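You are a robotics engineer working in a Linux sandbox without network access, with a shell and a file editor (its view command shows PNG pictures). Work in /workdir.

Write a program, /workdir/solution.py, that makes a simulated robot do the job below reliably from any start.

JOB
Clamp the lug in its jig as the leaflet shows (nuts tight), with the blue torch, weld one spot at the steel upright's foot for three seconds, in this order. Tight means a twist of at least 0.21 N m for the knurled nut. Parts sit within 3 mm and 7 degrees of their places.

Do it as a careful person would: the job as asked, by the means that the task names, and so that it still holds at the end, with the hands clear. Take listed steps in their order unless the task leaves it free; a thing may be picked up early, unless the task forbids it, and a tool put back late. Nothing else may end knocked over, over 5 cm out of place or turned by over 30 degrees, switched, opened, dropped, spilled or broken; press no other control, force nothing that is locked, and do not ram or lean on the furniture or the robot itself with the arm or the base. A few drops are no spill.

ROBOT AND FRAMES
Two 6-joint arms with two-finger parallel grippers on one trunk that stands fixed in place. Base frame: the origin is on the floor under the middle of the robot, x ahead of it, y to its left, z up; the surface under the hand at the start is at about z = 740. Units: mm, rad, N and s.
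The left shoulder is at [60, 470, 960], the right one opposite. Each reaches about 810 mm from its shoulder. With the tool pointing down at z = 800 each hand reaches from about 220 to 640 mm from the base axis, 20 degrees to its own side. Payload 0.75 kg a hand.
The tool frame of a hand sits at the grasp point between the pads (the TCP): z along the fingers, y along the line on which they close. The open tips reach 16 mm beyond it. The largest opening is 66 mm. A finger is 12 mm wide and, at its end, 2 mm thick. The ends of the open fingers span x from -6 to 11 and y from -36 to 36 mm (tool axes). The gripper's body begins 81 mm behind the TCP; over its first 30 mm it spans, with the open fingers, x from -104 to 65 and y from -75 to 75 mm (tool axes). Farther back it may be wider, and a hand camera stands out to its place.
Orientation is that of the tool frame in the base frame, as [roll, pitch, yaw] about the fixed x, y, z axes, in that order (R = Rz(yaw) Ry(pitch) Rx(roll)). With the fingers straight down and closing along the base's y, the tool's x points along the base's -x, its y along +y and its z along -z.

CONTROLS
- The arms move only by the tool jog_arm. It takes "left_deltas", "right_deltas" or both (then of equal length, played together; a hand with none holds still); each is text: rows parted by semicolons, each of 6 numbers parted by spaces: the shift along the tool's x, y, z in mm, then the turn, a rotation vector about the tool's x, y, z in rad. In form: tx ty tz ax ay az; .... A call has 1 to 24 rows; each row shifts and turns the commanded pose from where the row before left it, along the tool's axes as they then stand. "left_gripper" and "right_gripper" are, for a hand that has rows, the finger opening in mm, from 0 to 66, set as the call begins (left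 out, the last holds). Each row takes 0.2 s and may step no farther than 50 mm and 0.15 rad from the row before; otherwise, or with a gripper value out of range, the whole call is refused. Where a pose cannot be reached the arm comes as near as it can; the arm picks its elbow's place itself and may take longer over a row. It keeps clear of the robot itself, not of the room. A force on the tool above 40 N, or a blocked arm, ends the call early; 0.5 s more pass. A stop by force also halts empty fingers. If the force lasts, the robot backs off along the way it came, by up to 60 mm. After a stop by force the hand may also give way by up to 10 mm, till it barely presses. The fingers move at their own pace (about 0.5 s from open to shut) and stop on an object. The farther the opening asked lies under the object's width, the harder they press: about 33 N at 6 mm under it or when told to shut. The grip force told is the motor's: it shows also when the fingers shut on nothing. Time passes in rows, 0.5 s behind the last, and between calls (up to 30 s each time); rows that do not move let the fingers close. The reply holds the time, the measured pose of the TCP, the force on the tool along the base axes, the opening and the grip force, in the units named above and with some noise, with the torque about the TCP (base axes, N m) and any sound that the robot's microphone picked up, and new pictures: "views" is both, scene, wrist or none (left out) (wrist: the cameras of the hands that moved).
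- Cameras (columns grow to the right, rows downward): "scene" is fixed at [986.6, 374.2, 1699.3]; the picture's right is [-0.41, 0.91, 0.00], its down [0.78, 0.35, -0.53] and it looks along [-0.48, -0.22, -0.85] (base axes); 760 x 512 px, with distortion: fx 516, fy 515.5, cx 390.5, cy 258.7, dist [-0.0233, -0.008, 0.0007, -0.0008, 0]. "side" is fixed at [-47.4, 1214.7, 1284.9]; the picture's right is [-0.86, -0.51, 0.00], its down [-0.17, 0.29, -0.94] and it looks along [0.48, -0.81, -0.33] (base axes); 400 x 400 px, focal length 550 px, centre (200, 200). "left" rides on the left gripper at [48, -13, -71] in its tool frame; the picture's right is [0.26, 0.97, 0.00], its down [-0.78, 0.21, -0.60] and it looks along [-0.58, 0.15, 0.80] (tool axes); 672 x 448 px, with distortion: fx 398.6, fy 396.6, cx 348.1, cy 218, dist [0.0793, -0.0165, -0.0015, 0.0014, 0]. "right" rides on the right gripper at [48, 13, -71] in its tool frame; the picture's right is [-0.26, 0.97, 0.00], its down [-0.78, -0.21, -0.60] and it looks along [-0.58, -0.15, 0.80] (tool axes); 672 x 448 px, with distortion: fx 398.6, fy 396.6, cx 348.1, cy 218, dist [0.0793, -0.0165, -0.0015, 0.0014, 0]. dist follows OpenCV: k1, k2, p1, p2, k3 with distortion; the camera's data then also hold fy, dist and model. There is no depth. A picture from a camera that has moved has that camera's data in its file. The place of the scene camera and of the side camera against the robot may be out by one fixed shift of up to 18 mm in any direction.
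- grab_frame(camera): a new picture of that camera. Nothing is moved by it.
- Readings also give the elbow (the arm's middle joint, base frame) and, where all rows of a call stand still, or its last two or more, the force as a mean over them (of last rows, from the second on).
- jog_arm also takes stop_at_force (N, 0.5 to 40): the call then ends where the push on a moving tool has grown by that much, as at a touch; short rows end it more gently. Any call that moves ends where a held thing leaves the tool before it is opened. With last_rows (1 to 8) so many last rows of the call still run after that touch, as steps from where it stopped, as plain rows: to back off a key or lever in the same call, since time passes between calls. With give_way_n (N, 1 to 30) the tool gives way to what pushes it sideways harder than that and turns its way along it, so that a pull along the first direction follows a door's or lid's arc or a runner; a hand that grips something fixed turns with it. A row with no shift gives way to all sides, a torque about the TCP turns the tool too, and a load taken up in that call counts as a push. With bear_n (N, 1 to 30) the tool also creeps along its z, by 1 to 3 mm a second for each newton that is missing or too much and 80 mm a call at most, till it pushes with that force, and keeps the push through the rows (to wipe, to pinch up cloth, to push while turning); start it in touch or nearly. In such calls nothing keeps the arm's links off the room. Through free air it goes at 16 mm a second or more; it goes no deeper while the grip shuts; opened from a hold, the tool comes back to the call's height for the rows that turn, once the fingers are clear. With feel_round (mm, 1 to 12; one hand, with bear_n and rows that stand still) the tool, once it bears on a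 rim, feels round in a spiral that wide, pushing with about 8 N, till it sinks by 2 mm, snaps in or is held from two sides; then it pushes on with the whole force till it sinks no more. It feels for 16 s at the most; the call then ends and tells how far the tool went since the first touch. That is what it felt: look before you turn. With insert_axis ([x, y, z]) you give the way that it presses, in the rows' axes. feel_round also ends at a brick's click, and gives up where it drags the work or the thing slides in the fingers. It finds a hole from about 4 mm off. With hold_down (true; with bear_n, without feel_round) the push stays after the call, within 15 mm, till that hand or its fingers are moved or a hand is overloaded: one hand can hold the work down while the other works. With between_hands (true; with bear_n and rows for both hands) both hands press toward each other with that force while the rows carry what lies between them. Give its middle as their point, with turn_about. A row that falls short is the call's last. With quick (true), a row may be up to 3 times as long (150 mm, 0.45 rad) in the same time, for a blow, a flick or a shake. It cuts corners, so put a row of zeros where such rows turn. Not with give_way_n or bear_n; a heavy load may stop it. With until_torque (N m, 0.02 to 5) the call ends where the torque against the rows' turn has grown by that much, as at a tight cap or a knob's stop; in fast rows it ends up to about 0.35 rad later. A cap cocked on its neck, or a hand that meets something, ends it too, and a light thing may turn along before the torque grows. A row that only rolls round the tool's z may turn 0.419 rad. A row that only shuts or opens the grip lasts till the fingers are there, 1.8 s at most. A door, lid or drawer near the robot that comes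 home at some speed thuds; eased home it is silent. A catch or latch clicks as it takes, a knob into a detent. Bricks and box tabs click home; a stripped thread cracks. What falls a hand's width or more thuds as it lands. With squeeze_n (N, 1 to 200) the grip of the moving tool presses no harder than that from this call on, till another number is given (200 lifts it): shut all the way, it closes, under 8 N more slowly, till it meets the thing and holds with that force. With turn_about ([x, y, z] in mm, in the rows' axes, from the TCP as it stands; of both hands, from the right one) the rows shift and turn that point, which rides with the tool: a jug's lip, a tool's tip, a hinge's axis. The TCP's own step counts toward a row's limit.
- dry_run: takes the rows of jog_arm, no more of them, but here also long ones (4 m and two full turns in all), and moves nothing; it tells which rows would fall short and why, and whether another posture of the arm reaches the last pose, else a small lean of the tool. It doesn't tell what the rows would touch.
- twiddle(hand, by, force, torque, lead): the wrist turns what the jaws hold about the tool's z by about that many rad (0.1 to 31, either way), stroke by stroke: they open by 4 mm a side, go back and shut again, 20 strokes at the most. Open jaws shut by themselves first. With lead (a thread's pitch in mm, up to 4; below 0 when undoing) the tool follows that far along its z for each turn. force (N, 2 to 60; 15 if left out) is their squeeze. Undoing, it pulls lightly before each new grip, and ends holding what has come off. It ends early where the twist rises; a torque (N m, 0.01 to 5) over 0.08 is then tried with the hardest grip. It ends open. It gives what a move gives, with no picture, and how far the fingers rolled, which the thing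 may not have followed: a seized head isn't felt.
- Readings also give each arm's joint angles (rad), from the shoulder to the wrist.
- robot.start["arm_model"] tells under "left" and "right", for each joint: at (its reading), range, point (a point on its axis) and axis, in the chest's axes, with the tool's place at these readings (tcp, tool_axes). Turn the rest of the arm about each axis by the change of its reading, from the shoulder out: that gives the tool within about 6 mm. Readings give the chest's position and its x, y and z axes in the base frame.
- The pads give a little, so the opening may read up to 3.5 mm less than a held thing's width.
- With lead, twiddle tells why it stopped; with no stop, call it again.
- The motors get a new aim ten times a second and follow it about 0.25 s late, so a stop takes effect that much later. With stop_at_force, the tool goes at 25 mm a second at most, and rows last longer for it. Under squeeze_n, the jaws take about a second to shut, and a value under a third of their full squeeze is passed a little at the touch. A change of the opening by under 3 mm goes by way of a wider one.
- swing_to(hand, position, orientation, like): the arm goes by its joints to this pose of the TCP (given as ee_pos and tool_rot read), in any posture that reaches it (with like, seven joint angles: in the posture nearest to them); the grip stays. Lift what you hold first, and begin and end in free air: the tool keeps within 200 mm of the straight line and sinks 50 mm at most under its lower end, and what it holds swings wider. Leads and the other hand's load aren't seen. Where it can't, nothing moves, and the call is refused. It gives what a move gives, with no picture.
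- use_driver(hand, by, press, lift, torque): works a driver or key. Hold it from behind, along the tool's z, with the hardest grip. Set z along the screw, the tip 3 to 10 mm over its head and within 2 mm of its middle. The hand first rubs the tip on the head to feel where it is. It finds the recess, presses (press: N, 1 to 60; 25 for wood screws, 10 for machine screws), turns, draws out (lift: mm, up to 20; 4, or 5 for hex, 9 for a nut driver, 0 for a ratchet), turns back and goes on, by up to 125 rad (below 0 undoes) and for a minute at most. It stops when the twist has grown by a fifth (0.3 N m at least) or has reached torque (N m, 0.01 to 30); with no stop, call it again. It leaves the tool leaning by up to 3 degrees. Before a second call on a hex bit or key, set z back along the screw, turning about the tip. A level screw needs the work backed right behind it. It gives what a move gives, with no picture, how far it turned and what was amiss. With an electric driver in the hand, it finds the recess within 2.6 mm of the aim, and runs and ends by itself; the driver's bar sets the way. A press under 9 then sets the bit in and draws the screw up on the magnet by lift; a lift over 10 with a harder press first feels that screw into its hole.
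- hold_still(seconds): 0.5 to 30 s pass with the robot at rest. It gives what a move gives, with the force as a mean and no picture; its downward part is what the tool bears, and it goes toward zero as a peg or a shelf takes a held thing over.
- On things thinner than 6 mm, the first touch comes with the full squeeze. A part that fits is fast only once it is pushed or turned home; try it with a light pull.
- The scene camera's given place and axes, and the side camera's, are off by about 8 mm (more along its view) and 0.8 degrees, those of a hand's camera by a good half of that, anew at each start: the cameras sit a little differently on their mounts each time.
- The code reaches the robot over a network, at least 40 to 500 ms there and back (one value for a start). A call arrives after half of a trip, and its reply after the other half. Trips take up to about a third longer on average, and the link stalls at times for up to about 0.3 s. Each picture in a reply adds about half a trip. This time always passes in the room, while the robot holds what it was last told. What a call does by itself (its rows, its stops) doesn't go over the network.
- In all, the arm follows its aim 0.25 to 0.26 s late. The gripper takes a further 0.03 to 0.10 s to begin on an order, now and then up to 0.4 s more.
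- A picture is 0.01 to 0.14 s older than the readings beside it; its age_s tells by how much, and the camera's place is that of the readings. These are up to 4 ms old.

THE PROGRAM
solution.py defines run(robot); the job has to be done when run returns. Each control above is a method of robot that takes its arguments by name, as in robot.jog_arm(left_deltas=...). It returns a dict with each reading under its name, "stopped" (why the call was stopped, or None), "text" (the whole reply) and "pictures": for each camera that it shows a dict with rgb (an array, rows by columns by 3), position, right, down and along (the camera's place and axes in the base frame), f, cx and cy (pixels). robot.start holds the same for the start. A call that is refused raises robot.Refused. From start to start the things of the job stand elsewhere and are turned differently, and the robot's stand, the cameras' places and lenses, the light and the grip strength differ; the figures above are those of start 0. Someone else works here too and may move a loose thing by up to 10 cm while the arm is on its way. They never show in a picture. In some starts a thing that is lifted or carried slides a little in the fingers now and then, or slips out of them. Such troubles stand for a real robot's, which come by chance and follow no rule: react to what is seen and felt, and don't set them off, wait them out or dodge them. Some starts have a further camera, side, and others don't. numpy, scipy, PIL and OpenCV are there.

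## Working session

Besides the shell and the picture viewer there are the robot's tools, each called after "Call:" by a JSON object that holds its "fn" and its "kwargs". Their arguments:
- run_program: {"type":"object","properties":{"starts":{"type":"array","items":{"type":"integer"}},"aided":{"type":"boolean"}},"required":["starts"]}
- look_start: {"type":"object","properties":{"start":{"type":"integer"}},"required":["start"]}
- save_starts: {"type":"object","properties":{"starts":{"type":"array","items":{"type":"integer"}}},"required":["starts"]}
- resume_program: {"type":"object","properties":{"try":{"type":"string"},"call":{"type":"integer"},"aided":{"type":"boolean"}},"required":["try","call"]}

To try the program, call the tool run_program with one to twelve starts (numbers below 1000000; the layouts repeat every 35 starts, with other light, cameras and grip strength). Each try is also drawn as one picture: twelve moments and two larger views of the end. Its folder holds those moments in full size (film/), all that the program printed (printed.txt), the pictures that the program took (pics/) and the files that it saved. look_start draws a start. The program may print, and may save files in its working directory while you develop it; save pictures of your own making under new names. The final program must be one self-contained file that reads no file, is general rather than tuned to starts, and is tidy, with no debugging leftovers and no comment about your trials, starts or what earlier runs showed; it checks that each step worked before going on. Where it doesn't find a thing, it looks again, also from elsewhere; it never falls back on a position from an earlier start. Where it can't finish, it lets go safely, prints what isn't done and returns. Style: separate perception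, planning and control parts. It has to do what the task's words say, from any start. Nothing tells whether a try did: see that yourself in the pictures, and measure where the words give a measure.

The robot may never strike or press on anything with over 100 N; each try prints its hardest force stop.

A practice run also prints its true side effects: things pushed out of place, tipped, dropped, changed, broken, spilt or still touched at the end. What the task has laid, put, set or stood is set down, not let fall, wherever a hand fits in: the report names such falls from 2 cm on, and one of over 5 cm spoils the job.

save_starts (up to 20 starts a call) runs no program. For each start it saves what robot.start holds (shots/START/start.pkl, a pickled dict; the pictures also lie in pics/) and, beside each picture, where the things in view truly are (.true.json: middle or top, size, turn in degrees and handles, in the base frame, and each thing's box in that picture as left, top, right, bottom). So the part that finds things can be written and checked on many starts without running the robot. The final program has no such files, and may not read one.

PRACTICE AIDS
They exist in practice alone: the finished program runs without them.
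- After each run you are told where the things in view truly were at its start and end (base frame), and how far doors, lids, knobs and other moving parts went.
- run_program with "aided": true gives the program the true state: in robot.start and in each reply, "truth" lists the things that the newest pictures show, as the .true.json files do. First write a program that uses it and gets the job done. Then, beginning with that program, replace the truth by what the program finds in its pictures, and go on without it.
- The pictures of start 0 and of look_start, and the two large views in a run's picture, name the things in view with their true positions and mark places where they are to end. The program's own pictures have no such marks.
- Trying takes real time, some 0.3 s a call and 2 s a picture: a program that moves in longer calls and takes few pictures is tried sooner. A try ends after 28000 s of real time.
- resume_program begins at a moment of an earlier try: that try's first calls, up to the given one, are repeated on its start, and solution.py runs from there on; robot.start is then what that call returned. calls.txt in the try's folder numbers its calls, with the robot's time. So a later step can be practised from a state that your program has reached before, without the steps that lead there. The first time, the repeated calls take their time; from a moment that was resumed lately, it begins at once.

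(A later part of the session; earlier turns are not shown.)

```bash
cd /workdir; cat src/c_fit.py; sed -n 1,184p src/a_geom.py
```

```text
# ======================================================================================
# Perception: fitting the shapes' edges to pictures
# ======================================================================================

class Frame:
    """A pose to be estimated, with what is expected of it; without `sigma` it is taken as known."""

    def __init__(self, local, sigma=None, parent=None):
        self.local, self.expected, self.sigma, self.parent = local.copy(), local.copy(), sigma, parent
        self.covariance = np.zeros((6, 6))

    @property
    def world(self):
        return self.parent.world @ self.local if self.parent else self.local

    def free_chain(self):
        return [self] * (self.sigma is not None) + (self.parent.free_chain() if self.parent else [])


class Body:
    """A shape at a frame. With weight 0 it only hides what lies behind it."""

    def __init__(self, shape, frame, weight=1.0):
        self.shape, self.frame, self.weight = shape, frame, weight

    def hides(self, eye, points):
        back, hidden = inv(self.frame.world), np.zeros(len(points), bool)
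        for prism in self.shape.prisms if len(points) else ():
            hidden |= prism.hides(apply(back, eye), apply(back, points))
        return hidden


class View:
    """A picture whose camera sits at `mount` on `frame`."""

    ANGLES = 12
    FAR = 1e4

    def __init__(self, picture, frame, mount=np.eye(4)):
        self.rgb = np.ascontiguousarray(picture["rgb"], dtype=np.uint8)
        self.frame, self.mount = frame, mount
        self.focal = np.array([picture["f"], picture.get("fy", picture["f"])], float)
        self.centre = np.array([picture["cx"], picture["cy"]], float) - 0.5
        self.dist = np.array(picture.get("dist", np.zeros(5)), float)
        self.sight = np.zeros(self.rgb.shape[:2], np.float32)
        self.sight[3:-3, 3:-3] = self.FAR
        self.tones = cv2.GaussianBlur(np.sqrt(self.rgb.astype(np.float32) + 25.0) * 22.0, (0, 0), 0.7)
        self._edge_maps = {}

    @property
    def camera(self):
        return self.frame.world @ self.mount

    def project(self, points):
        """Pixels of world points; those far outside the picture come out as large numbers."""
        local = apply(inv(self.camera), points)
        x, y = (local[:, :2] / np.maximum(local[:, 2:], 1.0)).T
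        k1, k2, p1, p2, k3 = self.dist
        r2 = np.minimum(x * x + y * y, 1.5)
        radial = 1 + r2 * (k1 + r2 * (k2 + r2 * k3))
        near = r2 < 1.5
        u = x * radial + near * (2 * p1 * x * y + p2 * (r2 + 2 * x * x))
        v = y * radial + near * (2 * p2 * x * y + p1 * (r2 + 2 * y * y))
        return np.c_[u, v] * self.focal + self.centre

    def rays(self, pixels):
        K = np.array([[self.focal[0], 0, self.centre[0]], [0, self.focal[1], self.centre[1]], [0, 0, 1]])
        flat = cv2.undistortPoints(np.asarray(pixels, float).reshape(-1, 1, 2), K, self.dist)[:, 0]
        return np.c_[flat, np.ones(len(flat))] @ self.camera[:3, :3].T

    def at_height(self, pixels, z):
        rays, eye = self.rays(pixels), self.camera[:3, 3]
        return eye + rays * ((z - eye[2]) / np.minimum(rays[:, 2:], -1e-3))

    def depths(self, points):
        return (points - self.camera[:3, 3]) @ self.camera[:3, 2]

    def shows(self, pixels, depths=FAR - 1):
        """Whether the sight through these pixels is free as far as these depths."""
        rows, columns = self.sight.shape
        cells = np.round(pixels).clip(0, [columns - 1, rows - 1]).astype(int)
        return (self.sight[cells[..., 1], cells[..., 0]] > depths) & (depths > 10)

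    def flow(self, points, frame):
        """How the pixels of world points move with each of a frame's six steps: n x 2 x 6."""
        camera, world = self.camera, frame.world
        local = apply(inv(camera), points)
        lens = np.zeros((len(points), 2, 3))
        lens[:, 0, 0] = lens[:, 1, 1] = 1
        lens[:, :, 2] = -local[:, :2] / local[:, 2:]
        lens *= self.focal[:, None] / local[:, 2, None, None]
        axes = world[:3, :3].T
        motion = np.concatenate([np.broadcast_to(axes, (len(points), 3, 3)),
                                 np.cross(axes, (points - world[:3, 3])[:, None])], 1)
        return lens @ (motion @ camera[:3, :3]).transpose(0, 2, 1)

    def tinted(self, tint):
        """Which pixels have a tint, with the picture's commonest one taken as grey."""
        logs = np.log(cv2.GaussianBlur(self.rgb.astype(np.float32), (0, 0), 1.2) + 8)
        tints = logs[..., :2] - logs[..., 1:]
        plain = np.abs(tints - 0.05).max(-1) < 0.15
        tints -= np.median(tints[plain], 0) if plain.any() else 0
        along, across = tints @ unit(tint), tints @ unit([-tint[1], tint[0]])
        return (along > 0.55 * np.linalg.norm(tint)) & (np.abs(across) < 0.03 + 0.17 * along)

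    def edge_maps(self, slack):
        """For each direction, how clear an edge lies within about `slack` pixels: from 0 to 1."""
        if slack not in self._edge_maps:
            smooth = cv2.GaussianBlur(self.tones, (0, 0), 0.9)
            gx, gy = (cv2.Sobel(smooth, cv2.CV_32F, k, 1 - k, scale=0.125) for k in (1, 0))
            xx, xy, yy = (gx * gx).mean(2), (gx * gy).mean(2), (gy * gy).mean(2)
            strength = (xx + yy) / (xx + yy + 9.0)
            direction = 0.5 * np.arctan2(2 * xy, xx - yy)
            disc = cv2.getStructuringElement(cv2.MORPH_ELLIPSE, (slack // 2 * 2 + 1,) * 2)
            maps = np.array([cv2.GaussianBlur(cv2.dilate(strength * np.cos(direction - np.float32(a)) ** 12, disc),
                                              (0, 0), 0.5 * slack)
                             for a in np.arange(self.ANGLES) * np.pi / self.ANGLES])
            self._edge_maps[slack] = maps - 0.5 * maps.mean(0)
        return self._edge_maps[slack]


class Trace:
    """Points along the edges of a body that a view should show."""

    def __init__(self, view, body, bodies, spacing=4.0):
        self.view, self.body = view, body
        world, edges = body.frame.world, body.shape.edges
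        eye = apply(inv(world), view.camera[:3, 3])
        sight = unit(eye - 0.5 * (edges[:, 0:3] + edges[:, 3:6]))
        one, two = (sight * edges[:, 6:9]).sum(1) > 0, (sight * edges[:, 9:12]).sum(1) > 0
        index = np.flatnonzero(np.where(edges[:, 12] > 0, one != two, one | two))
        start, way = edges[index, 0:3], edges[index, 3:6] - edges[index, 0:3]
        distance = np.linalg.norm(start + 0.5 * way - eye, axis=1)
        counts = np.ceil(np.linalg.norm(way, axis=1) * view.focal[0] / distance / spacing).clip(1, 200).astype(int)
        which = np.repeat(np.arange(len(index)), counts)
        share = (np.arange(len(which)) - (np.cumsum(counts) - counts)[which] + 0.5) / counts[which]
        local = start[which] + way[which] * share[:, None]
        points = apply(world, local)
        pixels = view.project(points)
        tangents = (view.project(apply(world, local + 0.1 * (way / counts[:, None])[which])) - pixels) * 10
        lengths = np.linalg.norm(tangents, axis=1)
        depths = view.depths(points)
        keep = view.shows(pixels, depths) & (lengths > 0.2)
        for other in bodies:
            keep[keep] = ~other.hides(view.camera[:3, 3], points[keep])
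        self.edge, self.share = index[which][keep], share[keep]  #DBG
        self.local, self.ways = local[keep], way[which][keep]
        self.pixels, self.tangents = pixels[keep], unit(tangents[keep])
        self.normals, self.depths = self.tangents[:, ::-1] * [1, -1], depths[keep]
        self.weights = (np.minimum(lengths / spacing, 1.5) * edges[index, 13][which])[keep] * body.weight

    def flows(self):
        """For each free frame that matters here, how the points' pixels move with it."""
        points = apply(self.body.frame.world, self.local)
        carried, carrying = self.body.frame.free_chain(), self.view.frame.free_chain()
        return {frame: sign * self.view.flow(points, frame)
                for sign, chain, other in ((1, carried, carrying), (-1, carrying, carried))
                for frame in chain if frame not in other}

    def find_edges(self, reach):
        """Look across the expected edge for those in the picture, up to `reach` pixels to each side."""
        across = np.arange(-reach - 2, reach + 3.0)
        self.offsets = self.strengths = np.zeros((0, len(across) - 4))
        if not len(self.pixels):
            return
        lines = self.pixels[:, None] + across[:, None] * self.normals[:, None]
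        profile = sum(cv2.remap(self.view.tones, (lines + k * self.tangents[:, None]).astype(np.float32), None,
                                cv2.INTER_CUBIC, borderMode=cv2.BORDER_REPLICATE) for k in (-1.6, 0, 1.6)) / 3
        slope = np.sqrt(((profile[:, 2:] - profile[:, :-2]) ** 2).mean(2)) / 2
        left, middle, right = slope[:, :-2], slope[:, 1:-1], slope[:, 2:]
        peak = (middle >= left) & (middle > right)
        peak &= self.view.shows(lines[:, 2:-2], self.depths[:, None])
        fine = 0.5 * (right - left) / np.maximum(2 * middle - left - right, 1e-6)
        self.offsets = across[2:-2] + fine.clip(-0.5, 0.5)
        self.strengths = peak * middle ** 3 / (middle ** 3 + 12.0) * (middle / (middle.max(1)[:, None] + 1e-6)) ** 0.3

    def match(self, scale):
        """Each point's distance to its likeliest edge (pixels), and how well that fits: from 0 to 1."""
        now = self.view.project(apply(self.body.frame.world, self.local))
        misses = self.offsets - ((now - self.pixels) * self.normals).sum(1)[:, None]
        fits = self.strengths / (1 + (misses / (2 * scale)) ** 2) ** 2
        best = (np.arange(len(fits)), fits.argmax(1))
        return misses[best], fits[best]


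class Fit:
    """Moves the free frames of views and bodies until the bodies' edges lie on those in the pictures."""

    def __init__(self, views, bodies, reaches=(8, 4, 3)):
        frames = list(dict.fromkeys(f for thing in [*views, *bodies] for f in thing.frame.free_chain()))
        self.views, self.bodies = views, bodies
        for reach in reaches:
            self.traces = [Trace(v, b, bodies) for v in views for b in bodies if b.weight > 0]
            for trace in self.traces:
                trace.find_edges(reach)
            if frames:
                slopes = [self._slopes(trace, frames) for trace in self.traces]
                for scale in np.geomspace(0.35 * reach, max(0.15 * reach, 0.6), 5):
                    self._step(frames, slopes, scale)

    @staticmethod
    def _slopes(trace, frames):
        flows = trace.flows()
        return np.hstack([np.einsum("ni,nij->nj", trace.normals, flows[f]) if f in flows
                          else np.zeros((len(trace.local), 6)) for f in frames])

    def _step(self, frames, slopes, scale):
        firmness = np.concatenate([f.sigma ** -2.0 for f in frames])
        A = np.diag(firmness)
        b = firmness * np.concatenate([to_step(inv(f.local) @ f.expected) for f in frames])
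        for trace, J in zip(self.traces, slopes):
            misses, fits = trace.match(scale)
            weights = trace.weights * fits / (2.5 * scale) ** 2
            A += J.T @ (J * weights[:, None])
            b += J.T @ (weights * misses)
        covariance = np.linalg.inv(A)
        for k, (frame, step) in enumerate(zip(frames, (covariance @ b).reshape(-1, 6))):
            frame.local = frame.local @ from_step(step)
            frame.covariance = covariance[6 * k:6 * k + 6, 6 * k:6 * k + 6]

    def support(self, body=None, view=None):
        """The share of the expected edges that the pictures show, and how many points tell so."""
        found = total = 0.0
        for trace in self.traces:
            if body in (None, trace.body) and view in (None, trace.view):
                found += trace.weights @ trace.match(1.0)[1]
                total += trace.weights.sum()
        return found / max(total, 1e-6), total


def search(views, bodies, frame, steps, slack, only=None):
    """Give a frame the one of many small steps (n x 6) that puts most edges near those in the pictures."""
    scores, total = np.zeros(len(steps)), 1e-6
    for view, body in itertools.product(views, only or bodies):
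        trace = Trace(view, body, bodies, spacing=7.0)
        flow = trace.flows().get(frame)
        if flow is None or body.weight == 0 or not len(flow):
            continue
        maps = np.where(view.sight > np.median(trace.depths), view.edge_maps(slack), np.float32(0.1))
        layer = np.round(np.arctan2(*trace.normals.T[::-1]) / np.pi * view.ANGLES).astype(int) % view.ANGLES
        for k in range(0, len(steps), 1000):
            moved = np.round(trace.pixels[:, :, None] + flow @ steps[k:k + 1000].T).astype(int)
            u, v = moved[:, 0].clip(0, maps.shape[2] - 1), moved[:, 1].clip(0, maps.shape[1] - 1)
            scores[k:k + 1000] += trace.weights @ maps[layer[:, None], v, u]
        total += trace.weights.sum()
    off = (steps - to_step(inv(frame.local) @ frame.expected)) / frame.sigma
    scores = scores / total - 0.002 * (off ** 2).sum(1)
    frame.local = frame.local @ from_step(steps[scores.argmax()])
    return scores.max()


SIGHTS = np.array([apply(rz(137.508 * k), (np.sqrt(1 - z * z), 0, z)) for k, z in enumerate(np.linspace(-1, 1, 160))])


@functools.cache
def outline(shape, sight):
    """What a shape shows toward one of the SIGHTS: the starts and the ends of 48 bits of edge, and the edges' length."""
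    facing = Rotation.align_vectors([-SIGHTS[sight]], [[0, 0, 1]])[0].as_matrix()
    camera = pose(shape.middle + SIGHTS[sight] * 6 * shape.radius, facing)
    body = Body(shape, Frame(np.eye(4)))
    trace = Trace(View(dict(rgb=np.zeros((140, 140, 3)), f=360, cx=70, cy=70), Frame(camera)), body, [body])
    chosen = np.searchsorted(np.cumsum(trace.weights), (np.arange(48) + 0.5) * trace.weights.sum() / 48)
    return np.vstack([trace.local[chosen], (trace.local + unit(trace.ways))[chosen]]), trace.weights.sum()


def rate(view, shape, places, slack):
    """For each of many poses, how well a shape's edges lie within `slack` mm of those in the picture."""
    middles = apply_each(places, shape.middle[None])[:, 0]
    eyes = np.einsum("nji,nj->ni", places[:, :3, :3], view.camera[:3, 3] - middles)
    sights, which = np.unique((eyes @ SIGHTS.T).argmax(1), return_inverse=True)
    points, lengths = map(np.array, zip(*[outline(shape, sight) for sight in sights]))
    pixels = view.project(apply_each(places, points[which]).reshape(-1, 3))
    start, end = pixels.reshape(len(places), 2, -1, 2).transpose(1, 3, 0, 2)
    layer = np.round((np.arctan2(*(end - start)[::-1]) / np.pi + 0.5) * view.ANGLES).astype(int) % view.ANGLES
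    u, v = (np.round(p).clip(0, size - 1).astype(int) for p, size in zip(start, view.sight.shape[::-1]))
    maps = view.edge_maps(2 * int(np.clip(slack * view.focal[0] / np.median(view.depths(middles)) / 2, 1, 8)))
    return ((maps[layer, v, u] - 0.15) * (view.sight[v, u] == View.FAR)).mean(1) * lengths[which] ** 0.3


def hunt(views, shape, guesses, level=True):
    """Sift many guessed poses of a shape and jiggle the good ones. Gives the best few that differ."""
    def score(places, slack):
        return sum(np.concatenate([rate(view, shape, part, slack) for part in np.array_split(places, 1 + len(places) // 5000)])
                   for view in views)
    reach = 2.5 + 0.05 * shape.radius
    scores = score(guesses, 2 * reach)
    for count in (200, 80, 40, 25, 16):
        guesses = guesses[np.argsort(-scores)[:4000]]
        middles = apply_each(guesses, shape.middle[None])[:, 0]
        cells = np.round(np.c_[middles / shape.radius, 1.3 * guesses[:, :3, :3].reshape(-1, 9)]).astype(int)
        kept = np.repeat(np.sort(np.unique(cells, axis=0, return_index=True)[1])[:count], 30)
        steps = CHANCE.normal(0, 0.5 * reach, (len(kept), 6)) / np.repeat([1, shape.radius], 3)
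        steps[:, 2:5] *= not level
        steps[::30] = 0
        guesses = pose(middles[kept]) @ from_step(steps) @ pose(-middles[kept]) @ guesses[kept]
        scores = score(guesses, 1.5 * reach).reshape(-1, 30)
        guesses, scores = guesses[30 * np.arange(len(scores)) + scores.argmax(1)], scores.max(1)
        reach *= 0.7
    return guesses[np.argsort(-scores)[:10]]


def step_grid(spans, pitches, axes=np.eye(3)):
    """All steps within six spans (mm, then degrees), given along `axes`."""
    ranges = [np.arange(-(span // pitch), span // pitch + 1) * pitch for span, pitch in zip(spans, pitches)]
    grid = np.array(np.meshgrid(*ranges)).reshape(6, -1).T
    return np.c_[grid[:, :3] @ axes.T, np.radians(grid[:, 3:]) @ axes.T]

"""Clamps the lug in its jig and tacks the upright's foot.

The world's origin lies on the table under the middle of the jig, with x along the jig and away from the robot.
"""
import contextlib
import functools
import itertools
from dataclasses import dataclass

import cv2
import numpy as np
from scipy.linalg import block_diag, cho_factor, cho_solve
from scipy.spatial import ConvexHull
from scipy.spatial.transform import Rotation

CHANCE = np.random.default_rng(0)


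# ======================================================================================
# Geometry: poses are 4 x 4 matrices, lengths are in mm
# ======================================================================================

def pose(position=(0, 0, 0), rotation=None):
    """One pose, or an array of them for an array of positions."""
    T = np.zeros(np.shape(position)[:-1] + (4, 4)) + np.eye(4)
    T[..., :3, 3] = position
    if rotation is not None:
        T[..., :3, :3] = rotation
    return T


def shift(x=0.0, y=0.0, z=0.0):
    return pose((x, y, z))


def turns(axis, angles):
    """Rotation matrices about the x (0), y (1) or z (2) axis, for one angle in rad or an array of them."""
    i, j = (axis + 1) % 3, (axis + 2) % 3
    R = np.zeros(np.shape(angles) + (3, 3))
    R[..., axis, axis] = 1
    R[..., i, i] = R[..., j, j] = np.cos(angles)
    R[..., j, i] = np.sin(angles)
    R[..., i, j] = -R[..., j, i]
    return R


def turn(axis, degrees):
    return pose(np.zeros(np.shape(degrees) + (3,)), turns(axis, np.radians(degrees)))


rx, ry, rz = (functools.partial(turn, axis) for axis in range(3))


def inv(T):
    return pose(-T[:3, :3].T @ T[:3, 3], T[:3, :3].T)


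def apply(T, points):
    return np.asarray(points, float) @ T[:3, :3].T + T[:3, 3]


def apply_each(poses, points):
    return points @ np.swapaxes(poses[..., :3, :3], -1, -2) + poses[..., None, :3, 3]


def to_step(T):
    """A pose as six numbers: its shift and its rotation vector."""
    return np.r_[T[:3, 3], Rotation.from_matrix(T[:3, :3]).as_rotvec()]


def from_step(step):
    step = np.asarray(step, float)
    return pose(step[..., :3], Rotation.from_rotvec(step[..., 3:]).as_matrix())


def apart(A, B):
    """The distance (mm) and the angle (degrees) between two poses."""
    step = to_step(inv(A) @ B)
    return np.linalg.norm(step[:3]), np.degrees(np.linalg.norm(step[3:]))


def bearing(vector):
    return np.degrees(np.arctan2(vector[1], vector[0]))


def wrap(degrees):
    return (degrees + 180.0) % 360.0 - 180.0


def unit(vectors):
    vectors = np.asarray(vectors, float)
    return vectors / np.maximum(np.linalg.norm(vectors, axis=-1, keepdims=True), 1e-9)


def spread(mm, degrees):
    """Six standard deviations of a pose; each argument is one number or three."""
    return np.r_[np.ones(3) * mm, np.radians(np.ones(3) * degrees)]


def rectangle(x, y, length, width):
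    return np.array([[-1, -1], [1, -1], [1, 1], [-1, 1]]) * [length / 2, width / 2] + [x, y]


def circle(x, y, diameter, sides=24, phase=0.0):
    a = np.radians(phase) + np.arange(sides) * 2 * np.pi / sides
    return np.c_[np.cos(a), np.sin(a)] * diameter / 2 + [x, y]


class Prism:
    """An anticlockwise outline with holes, drawn out from z0 to z1 in the frame `place`."""

    CELL = 0.25

    def __init__(self, outline, z0, z1, holes=(), place=np.eye(4), top=1.0, foot=1.0, sides=1.0):
        self.rings = [np.asarray(outline, float)] + [np.asarray(h, float)[::-1] for h in holes]
        self.place, self.hull = place, ConvexHull(self.rings[0]).equations
        self.trust = (top, foot, sides)
        self.low = np.r_[self.rings[0].min(0), z0]
        self.high = np.r_[self.rings[0].max(0), z1]
        size = np.ceil((self.high - self.low)[1::-1] / self.CELL).astype(int) + 1
        filled = np.zeros(size, np.uint8)
        cv2.fillPoly(filled, [np.round((r - self.low[:2]) / self.CELL).astype(np.int32) for r in self.rings], 1)
        self.filled = cv2.erode(filled, np.ones((3, 3), np.uint8), borderValue=0) > 0

    def edges(self):
        """Rows of: start, end, the two faces' normals, whether it is only a contour, and its weight."""
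        rows, up = [], np.array([0.0, 0.0, 1.0])
        top, foot, sides = self.trust
        for ring in self.rings:
            corners = np.c_[ring, np.zeros(len(ring))]
            normals = np.cross(unit(np.roll(corners, -1, 0) - corners), up)
            for a, b, n, before in zip(corners, np.roll(corners, -1, 0), normals, np.roll(normals, 1, 0)):
                low, high = up * self.low[2], up * self.high[2]
                rows.append(np.r_[a + high, b + high, n, up, 0, top])
                rows.append(np.r_[a + low, b + low, n, -up, 0, foot])
                rows.append(np.r_[a + low, a + high, n, before, n @ before > 0.95, sides])
        rows = np.array([row for row in rows if row[13] > 0]).reshape(-1, 14)
        for k in range(0, 12, 3):
            rows[:, k:k + 3] = rows[:, k:k + 3] @ self.place[:3, :3].T + self.place[:3, 3] * (k < 6)
        return rows

    def holds(self, points):
        """Which points (in the prism's own frame) lie in its material."""
        inside = np.all((points > self.low + 0.1) & (points < self.high - 0.1), axis=-1)
        cells = np.round((points[inside][:, :2] - self.low[:2]) / self.CELL).astype(int)
        inside[inside] = self.filled[cells[:, 1], cells[:, 0]]
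        return inside

    def distance(self, points):
        """About how far points (in the prism's own frame) lie outside the prism's hull."""
        aside = (points[:, :2] @ self.hull[:, :2].T + self.hull[:, 2]).max(1)
        beyond = np.maximum(self.low[2] - points[:, 2], points[:, 2] - self.high[2])
        return np.hypot(aside.clip(0), beyond.clip(0)) + np.maximum(aside, beyond).clip(None, 0)

    def hides(self, eye, points):
        """Which points the prism hides from the eye."""
        back = inv(self.place)
        eye, points = apply(back, eye), apply(back, points)
        ways = eye - points + 1e-9
        a, b = (self.low - points) / ways, (self.high - points) / ways
        first, last = np.minimum(a, b).max(1).clip(0), np.maximum(a, b).min(1).clip(None, 1)
        hidden = last > first + 1e-4
        if hidden.any():
            t = first[hidden, None] + (last - first)[hidden, None] * np.linspace(0.03, 0.97, 14)
            hidden[hidden] = self.holds(points[hidden, None] + t[..., None] * ways[hidden, None]).any(1)
        return hidden


class Shape:
    """A rigid thing made of prisms, and of lines that show from every side."""

    def __init__(self, *prisms, lines=()):
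        self.prisms = prisms
        self.edges = np.vstack([p.edges() for p in prisms] + [np.r_[a, b, 0, 0, 1, 0, 0, -1, 0, 1] for a, b in lines])
        self.corners = np.unique(self.edges[:, :6].reshape(-1, 3), axis=0)
        self.corners = self.corners[ConvexHull(self.corners).vertices]
        self.size = np.linalg.norm(self.corners, axis=1).max()
        self.middle = (self.corners.min(0) + self.corners.max(0)) / 2
        self.radius = np.linalg.norm(self.corners - self.middle, axis=1).max()

    def resting(self, attitude):
        """The pose with this attitude in which the shape touches the table, with its middle over the origin."""
        return shift(*-apply(attitude, self.middle)[:2], -apply(attitude, self.corners)[:, 2].min()) @ attitude
```

```bash
cd /workdir; wc -l src/*; cat src/j_job.py
```

```text
   184 src/a_geom.py
   138 src/b_shapes.py
   308 src/c_fit.py
    73 src/d_hand.py
   150 src/e_model.py
   246 src/f_bench.py
   377 src/g_plan.py
   168 src/h_arm.py
   440 src/j_job.py
    15 src/z_run.py
  2099 total

# ======================================================================================
# Control: the job
# ======================================================================================

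HARD = 200  # a squeeze that leaves the grip its whole strength
TIGHT = 0.21  # N m
WELD_SECONDS = 3.3  # with a margin for a gripper that begins late


class Job:
    def __init__(self, robot):
        self.arms = [Arm(robot, "left"), Arm(robot, "right")]
        self.bench = Bench()
        self.planner = Planner(self.bench, self.arms)
        self.at_work = None  # the thing that a hand last went for
        self.welded = False

    def other(self, arm):
        return self.arms[arm is self.arms[0]]

    def travel(self, arm, posture, **options):
        arm.swing(*self.planner.route(arm, posture), **options)

    def rest(self, arm):
        if np.abs(arm.wanted - rest_posture(arm))[:5].max() > 0.05:
            self.travel(arm, rest_posture(arm))

    def views(self, *arms):
        views = {arm: arm.view() for arm in arms}
        for arm, view in views.items():
            other = self.other(arm)
            if apart(arm.tool, other.tool)[0] < 350:
                mask_hand(view, other.tool, other.gap, HAND_HULLS)
        return views

    def look_from(self, arm, posture):
        self.rest(self.other(arm))
        self.travel(arm, posture, opening=OPEN)
        return arm.view()

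    # ---- Looking around

    def find_jig(self):
        """Put the world's origin under the jig."""
        for point, arm in itertools.product([(20, -20, 0), (20, -160, 0), (20, 120, 0), (120, 0, 0)], self.arms[::-1]):
            posture = self.planner.overlook(arm, np.array(point), 370)
            tool = None if posture is None else self.bench.find_jig(self.look_from(arm, posture))
            if tool is not None:
                offset = (arm.tool - tool)[:3, 3] * [1, 1, 0]
                for each in self.arms:
                    each.calibration.origin += offset
                return
        raise Trouble("the jig was not found")

    def calibrate(self, arm):
        for _ in range(10):
            self.bench.watch({arm: self.look_from(arm, self.planner.lesson(arm))}, [self.bench.jig])
            if len(arm.calibration.sightings) == 5:
                note("terms", np.degrees(arm.calibration.terms[:8]), arm.calibration.terms[8:], arm.mount[:3, 3])  #DBG
                return
        raise Trouble(f"the {arm.hand} camera does not make out the jig")

    def examine(self, thing):
        """Look at a thing from three sides. Tells whether it is about where it was thought to be."""
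        arm = self.arms[bool(thing.middle[1] + self.arms[0].calibration.origin[1] < 0)]
        views = [self.look_from(arm, posture) for posture in self.planner.around(arm, thing)]
        return bool(views) and self.bench.examine(views, thing)

    def search(self, sets, points, fallen=False):
        """Look down on points, one after the other, till each set of things is found."""
        self.bench.things, self.bench.surveyed = self.bench.besides(*sum(sets, [])), False
        for distance, (x, y) in itertools.product((250, 300) if fallen else (330, 260), points):
            arm = self.arms[bool(y < 0)]
            posture = self.planner.overlook(arm, np.array([x, y, 0]), distance)
            if posture is not None:
                view = self.look_from(arm, posture)
                for members in list(sets):
                    if self.bench.spot(view, members, fallen) and (not fallen or self.examine(members[0])):
                        self.bench.things += members
                        sets.remove(members)
                if not sets:
                    return
        raise Trouble("not found: " + ", ".join(members[0].kind.name for members in sets))

    def survey(self):
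        self.find_jig()
        for arm, side, kinds in ((self.arms[1], -1, (TORCH, NUT, NUT)), (self.arms[0], 1, (BOARD, CLAMP, CLAMP))):
            self.calibrate(arm)
            self.search([new_set(kind) for kind in kinds], sweep(side))
        self.bench.surveyed = True

    def find_again(self, thing):
        """Find out where a thing is now and how it lies, and where the board is if it stood on that."""
        company = [other for other in self.bench.set_of(thing) if other is not thing]
        if company and company[0].kind is BOARD:
            self.search([company], sweep_from(company[0].middle))
        thing.rest_at(thing.place)
        points = sweep_from(thing.middle)
        if not self.examine(thing):
            self.search([[thing]], points, fallen=True)
        self.bench.surveyed = True

    # ---- Taking and setting down

    def take(self, move):
        arm, thing, kind = move.arm, move.thing, move.thing.kind
        self.at_work, planned = thing, thing.place
        view = self.look_from(arm, within_reach(arm, shift(z=30) @ backed(planned @ move.grasp, 70)))
        if not self.bench.locate(view, thing, 12) or apart(planned, thing.place)[1] > 25:
            raise Trouble(f"the {kind.name} has moved")
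        arm.glide(backed(thing.place @ move.grasp, 35))
        if not self.bench.locate(arm.view(), thing, 4) or apart(planned, thing.place)[1] > 25:
            raise Trouble(f"the {kind.name} has moved")
        tool = thing.place @ move.grasp
        arm.glide(backed(tool, 22), pace=4, opening=opening_for(move.pinch) if move.pinch else OPEN)
        arm.settle(backed(tool, 16), 1.2)
        arm.glide(backed(tool, 3), pace=3)
        arm.settle(tool, 0.8)
        miss = to_step(inv(arm.tool @ pose(PAD)) @ tool @ pose(PAD))
        arm.grip(0, squeeze_n=HARD)
        note("gripped", arm.gap, deg(miss))  #DBG
        if not (0.8 * move.pinch.width - 2.5 < arm.gap < move.pinch.width + 2.5 if move.pinch else arm.gap > 8):
            raise Trouble(f"the fingers missed the {kind.name}")
        arm.held, arm.held_gap = thing, arm.gap
        arm.hold = pose(PAD) @ from_step(miss * [1, 0, 1, 0, 1, 0]) @ inv(move.grasp @ pose(PAD))
        arm.glide(shift(z=kind.entry + 16) @ tool, pace=3, free=False)

    def sight(self, arms, anchors, learn=True):
        """Look at what the first arm holds. Gives the tool's pose on it, as that arm has to be told it here."""
        arm, thing, views = arms[0], arms[0].held, self.views(*arms)
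        if not shown(self.bench.watch(views, anchors, learn=learn), thing, least=0.52):
            self.bench.refit_hold(views, arm)
            if not shown(self.bench.watch(views, anchors, learn=False), thing, least=0.4):
                raise Trouble(f"the {thing.kind.name} does not show in the fingers")
        seen = pose(thing.place[:3, 3], (arm.tool @ arm.hold)[:3, :3])
        return inv(seen) @ arm.tool

    def bring(self, move, above, aside=0.0, watched=False):
        """Carry what the arm holds to above its goal, and get the other arm to look on. Gives the arms that look."""
        arm, helper, kind = move.arm, self.other(move.arm), move.thing.kind
        tool = move.goal @ inv(arm.hold)
        self.travel(arm, within_reach(arm, shift(0, aside, above + 45) @ tool))
        arm.glide(shift(0, aside, above + 18) @ tool, pace=8)
        arm.glide(shift(0, aside, above) @ tool, pace=5)
        if watched:
            posture = self.planner.viewpoint(helper, arm, [tool, arm.tool, backed(tool, 35)], OPEN,
                                             Thing(kind, Frame(shift(z=kind.entry) @ move.goal)), tool[:3, 1])
            if posture is not None:
                self.travel(helper, posture, opening=OPEN)
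                return [arm, helper]
        return [arm]

    def sink(self, arms, anchors, goal, entry, depth):
        """Steer the held thing down by sight till it is at `depth` or gets no farther. Gives its offset then."""
        arm, waits, pressed, expected = arms[0], 0, 0.0, np.inf
        for _ in range(16):
            self.sight(arms, anchors, learn=False)
            offset = (arm.held.place - goal)[:3, 3]
            sideways, height = -offset[:2].clip(-3, 3), offset[2]
            pressed = max(0.0, pressed + height - expected) if height < entry + 1.5 else 0.0
            note("      SINK", deg(mismatch(goal, arm.held.place)), "pressed %.1f" % pressed, waits, "q1 %.3f" % arm.q[1])  #DBG
            if height < depth + 0.6 or pressed > 5:
                break
            if height > entry + 4:
                down = 0.7 * (height - entry - 1)
            elif height > entry - 1.5 and np.linalg.norm(sideways) > (0.5 + 0.1 * waits if entry else 3) and waits < 5:
                down, waits = 0.0, waits + 1
            else:
                down = min(3.5 if height > entry - 2 else 7, height - depth + 1.5, 7.5 - pressed)
            arm.steer(0.8 * sideways, down)
            expected = height - down
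        return offset

    def lower(self, arms, anchors, goal, entry=0.0, caught=2.5, depth=0.0, aside=0.0):
        """Bring the held thing down onto its goal, which meets it at `entry` and guides it from `caught` on."""
        arm = arms[0]
        for aim in np.vstack([np.zeros((2, 2)), circle(0, 0, 1.2, 4)]):
            for hover in (shift(0, 0.8 * aside, entry + 14), shift(0, 0.3 * aside, entry + 7)):
                tool = goal @ self.sight(arms, anchors)
                if clearance(shift(z=caught) @ tool, arm.gap, self.bench.besides(arm.held)) < -2:
                    raise Trouble(f"the {arm.held.kind.name} has slid too far in the fingers")
                arm.glide(hover @ tool, pace=3)
            x, y, z = self.sink(arms, anchors, shift(*aim) @ goal, entry, depth)
            if z < caught and np.hypot(x, y) < (1.9 if entry else 5):
                return
            lifts = [shift(-x, aside - y, max(z, entry) + height - z) for height in (10, 26)]
            arm.glide(shift(z=max(3, entry - z)) @ arm.tool, *(lifts @ arm.tool), pace=3, free=False)
        raise Trouble(f"the {arm.held.kind.name} does not go down onto its place")

    def lay_down(self, move):
        """Set the held thing down on the table: by sight if it is held squarely."""
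        arm, thing = move.arm, move.thing
        arms = self.bring(move, 25)
        if move.pinch:
            self.lower(arms, self.bench.fixed, move.goal)
        else:
            arm.glide(shift(z=-1) @ move.goal @ inv(arm.hold), pace=2, free=False)
        arm.let_go()
        thing.rest_at(move.goal)
        if not self.bench.locate(arm.view(), thing, 8, SURE):
            self.find_again(thing)

    def insert(self, move):
        """Put the held thing on its seat, let go, and see that it rests there."""
        arm, thing, kind = move.arm, move.thing, move.thing.kind
        arms = self.bring(move, kind.entry + 25, kind.aside, True)
        self.lower(arms, self.bench.fixed, move.goal, kind.entry, kind.caught, kind.depth, kind.aside)
        x, y, z = thing.place[:3, 3]
        if kind is NUT:
            self.rest(self.other(arm))
            self.start_thread(arm, shift(x, y, z))
            arms = [arm]
        arm.let_go()
        thing.rest_at(pose((x, y, z if kind is NUT else move.goal[2, 3]), move.goal[:3, :3]))
        if not self.bench.confirm(self.views(*arms), thing, move.goal):
            raise Trouble(f"the {kind.name} does not rest on its seat")
        self.rest(self.other(arm))

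    def install(self, kind, seat, whim):
        """Take one step toward having a part of this kind fixed on the seat. Tells whether it is."""
        for thing in self.bench.loose(kind):
            if thing.sits_on(seat):
                if kind is NUT:
                    checkpoint("on_stud", self)  #DBG
                    self.screw_down(thing, seat)
                self.bench.fix(thing, seat)
                return True
        move = self.planner.next_move(self.bench.loose(kind), seat, whim)
        note("MOVE", kind.name, move.arm.hand, "final" if move.final else six(move.goal), "%.1f" % move.cost, "pinch", move.pinch and kind.pinches.index(move.pinch), describe(move.thing.place @ move.grasp), "->", describe(move.goal @ move.grasp))  #DBG
        self.take(move)
        checkpoint("taken", self)  #DBG
        (self.insert if move.final else self.lay_down)(move)
        return False

    def inspect(self, whim):
        """Look again at the parts that merely stand in slots. They count as loose till they are installed anew."""
        arm, parts = self.arms[0], [thing for thing in self.bench.things if thing.kind in (UPRIGHT, GUSSET)]
        self.bench.fixed = [thing for thing in self.bench.fixed if thing not in parts]
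        views = {arm: self.look_from(arm, self.planner.front_view(arm, whim))}
        for thing in parts:
            if not self.bench.confirm(views, thing, thing.place):
                self.find_again(thing)
        return True

    # ---- The nuts

    def start_thread(self, arm, axis):
        """Turn a nut that has just been put on its stud as far as the hand gets."""
        tools = axis @ shift(z=-1.5) @ rz(-np.arange(0, 121, 6)) @ inv(axis) @ arm.tool
        room = clearance(tools, opening_for(NUT.pinches[0]), self.bench.besides(arm.held))
        good = (arm.calibration.margin(tools) > 0.04) & (room > 1)
        count = np.argmin(np.r_[True, good[1:], False])
        arm.follow([arm.calibration.joints(tool) for tool in tools[:count]], free=False)
        note("started", 6 * count, arm.gap, arm.force, arm.moment)  #DBG

    def nut_height(self, arm, nut):
        x, y, _ = nut.place[:3, 3]
        if not shown(self.bench.watch(self.views(arm), self.bench.fixed, nut), nut):
            raise Trouble("the nut does not show on its stud")
        nut.rest_at(shift(x, y, nut.place[2, 3]))
        return nut.place[2, 3]

    @staticmethod
    def stroke(arm, nut, grasps, squeeze):
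        """Take the hand round the nut and, open, back again. Gives the twist (N m) that it read at the far end."""
        opening = opening_for(NUT.pinches[0])
        arm.settle(nut.place @ grasps[0], 1.5)
        postures = [arm.calibration.joints(nut.place @ grasp) for grasp in grasps]
        if squeeze:
            arm.follow(postures[:1] * 3 + postures, free=False, opening=0, squeeze_n=squeeze)
        else:
            arm.follow(postures)
        twist, gap = (arm.moment + np.cross(arm.force, arm.tool[:3, :3] @ PAD) / 1000)[2], arm.gap
        note("stroke %s at %.2f twist %.2f gap %.1f" % (squeeze, nut.place[2, 3] - 40, twist, arm.gap), arm.force, "err", deg(mismatch(nut.place @ grasps[-1], arm.tool)), versus(nut))  #DBG
        arm.follow(postures[-1:] * 2 + postures[::-1], opening=opening)
        if gap < NUT.pinches[0].width - 6:
            raise Trouble("the fingers slipped off the nut")
        return twist

    def screw_down(self, nut, seat):
        """Run a nut down with long, light strokes, then tighten it with short, hard ones."""
        self.at_work = nut
        nut.rest_at(shift(*seat[:2, 3], nut.place[2, 3]))
        arm, grasps = self.planner.strokes(nut)
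        note("STROKES", arm.hand, len(grasps), describe(grasps[0]), describe(grasps[-1]))  #DBG
        self.rest(self.other(arm))
        self.travel(arm, within_reach(arm, shift(z=45) @ nut.place @ grasps[0]), opening=opening_for(NUT.pinches[0]))
        arm.glide(shift(z=22) @ nut.place @ grasps[0], pace=6)
        self.nut_height(arm, nut)
        arm.glide(nut.place @ grasps[0], pace=3)
        for _ in range(500 // len(grasps)):
            if self.nut_height(arm, nut) < seat[2, 3] + 0.5:
                break
            self.stroke(arm, nut, grasps, 12)
        checkpoint("run_down", self)  #DBG
        grasps = grasps[max(0, len(grasps) // 2 - 3):][:6]
        idle, firm = np.mean([self.stroke(arm, nut, grasps, 0) for _ in range(3)]), 0
        for _ in range(30):
            self.nut_height(arm, nut)  #DBG
            firm += self.stroke(arm, nut, grasps, HARD) - idle > TIGHT
            if firm == 6:
                arm.let_go()
                return
        raise Trouble("the nut does not get tight")

    # ---- The weld

    def aim(self, arms, goal):
        """Bring the torch to its pose at the corner."""
        arm = arms[0]
        for mm in (12, 5, 1.5, 0, 0, 0):
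            grasp = self.sight(arms, self.bench.fixed)
            note("nozzle", apply(arm.held.place, NOZZLE[:3, 3]) - CORNER)  #DBG
            if np.all(abs(mismatch(arm.held.place @ NOZZLE, goal @ NOZZLE)[:3]) < (4, 2, 2)):
                break
            arm.glide(shift(0, -mm, mm) @ goal @ grasp, pace=2)

    @staticmethod
    def squeeze_trigger(arm):
        """Hold the trigger down for the weld's time. The fingers shut and open equally late after their orders."""
        arm.grip(50, rows=1)
        before = arm.time
        arm.grip(50, rows=1)
        began, overhead = arm.time, min(arm.time - before - ROW, 1.2)
        try:
            arm.grip(0, rows=2, squeeze_n=HARD)
            down = "click" in arm.heard or -3 < arm.gap - TORCH.pinches[0].width < 3.5
            note("trigger", arm.time - began, arm.gap, arm.heard)  #DBG
            if down:
                arm.grip(0, rows=max(1, round((began + WELD_SECONDS - arm.time - overhead) / ROW)))
            note("held", arm.time - began)  #DBG
        finally:
            arm.grip(OPEN, rows=1)
        return down

    def tack(self, move, squeeze):
        """Weld the spot: one hand holds the torch at the corner, and the other squeezes its trigger."""
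        arm, other, torch = move.arm, self.other(move.arm), move.thing
        self.bring(move, 25, -25)
        self.travel(other, within_reach(other, backed(move.goal @ squeeze, 110)), opening=OPEN)
        try:
            self.aim([arm, other], move.goal)
            for distance in (45, 0):
                other.glide(backed(torch.place @ squeeze, distance), pace=6)
                self.sight([arm, other], self.bench.fixed)
            other.settle(torch.place @ squeeze, 1)
            note("nozzle", apply(arm.held.place, NOZZLE[:3, 3]) - CORNER)  #DBG
            checkpoint("aimed", self)  #DBG
            if abs(np.linalg.norm((torch.place @ NOZZLE)[:3, 3] - CORNER) - STANDOFF) > 5.5:
                raise Trouble("the nozzle is not at the corner")
            before = self.bench.glow(other.view())
            self.welded = self.squeeze_trigger(other)
            if not self.welded:
                raise Trouble("the trigger did not go down")
            after = self.bench.glow(other.view())
            note("glow", before, after)  #DBG
            if after < before + 15:
                print("The trigger was held down at the corner, but no glowing bead was seen.")
            self.sight([arm, other], self.bench.fixed); note("nozzle", apply(arm.held.place, NOZZLE[:3, 3]) - CORNER)  #DBG
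        finally:
            other.glide(backed(other.tool, 70), free=False)
            other.swing(within_reach(other, backed(other.tool, 40)))
            self.rest(other)
        arm.glide(shift(0, -20, 40) @ arm.tool)

    def hang_up(self, arm):
        """Put the torch back in its stand."""
        torch, (stand,) = arm.held, self.bench.loose(STAND)
        move = Move(0, arm, torch, goal=stand.place @ CRADLE)
        try:
            self.lower(self.bring(move, 45), [stand], move.goal)
        finally:
            if arm.held and apart(torch.place, move.goal)[0] < 60:
                arm.glide(shift(z=-2) @ move.goal @ inv(arm.hold), pace=2, free=False)
                arm.let_go()
        torch.rest_at(move.goal)
        if not self.bench.locate(arm.view(), torch, 5):
            raise Trouble("the torch does not rest in its stand")

    def weld(self, whim):
        """Take one step toward the spot being welded and the torch being back. Tells whether they are."""
        (torch,), (stand,) = self.bench.loose(TORCH), self.bench.loose(STAND)
        if not self.welded:
            move, squeeze = self.planner.weld(torch, whim)
            note("WELD", round(move.cost, 2), six(move.goal), (move.goal @ NOZZLE)[:3, 2])  #DBG
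            self.take(move)
            self.tack(move, squeeze)
        elif max(apart(torch.place, stand.place @ CRADLE)) < 20:
            return True
        else:
            move = self.planner.next_move([torch], stand.place @ CRADLE, whim)
            self.take(move)
        self.hang_up(move.arm)
        return False

    # ---- The whole

    def free_hands(self):
        """Get the empty hands clear of the things, and set down what a hand still holds."""
        for arm in sorted(self.arms, key=lambda arm: arm.held is not None):
            arm.anchor()
            if arm.held:
                arm.swing(within_reach(arm, shift(z=35) @ arm.tool), free=False)
                if arm.held.kind is TORCH:
                    self.hang_up(arm)
                else:
                    self.lay_down(self.planner.put_aside(arm, arm.held, inv(arm.hold)))
            elif arm.tool[2, 3] < TALLEST:
                arm.let_go()
            self.rest(arm)

    def persist(self, step):
        """Repeat a step till it tells that it is done. After a trouble, clear up and look what is where."""
        self.at_work, troubles, upset = None, [], False
        for _ in range(24):
            try:
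                if upset:
                    self.free_hands()
                    if self.at_work:
                        self.find_again(self.at_work)
                    self.at_work, upset = None, False
                    checkpoint("recovered", self)  #DBG
                if step(whim=0.3 * len(troubles)):
                    return
            except Trouble as trouble:
                note("TROUBLE", trouble); checkpoint("trouble", self)  #DBG
                troubles.append(str(trouble))
                upset = True
                if troubles.count(str(trouble)) > 4 or len(troubles) > 9:
                    raise
        raise Trouble("the attempts lead nowhere")

    def steps(self):
        """The job's steps in their order, each with its name."""
        fitting = [(f"tighten a {kind.name}" if kind is NUT else f"seat a {kind.name}",
                    functools.partial(self.install, kind, seat)) for kind, seat in LEAFLET]
        refitting = [(f"re{name} if it has shifted", step) for name, step in fitting[-3:]]
        return fitting + [("look the parts over", self.inspect), *refitting,
                          ("weld the spot and put the torch back", self.weld)]
```

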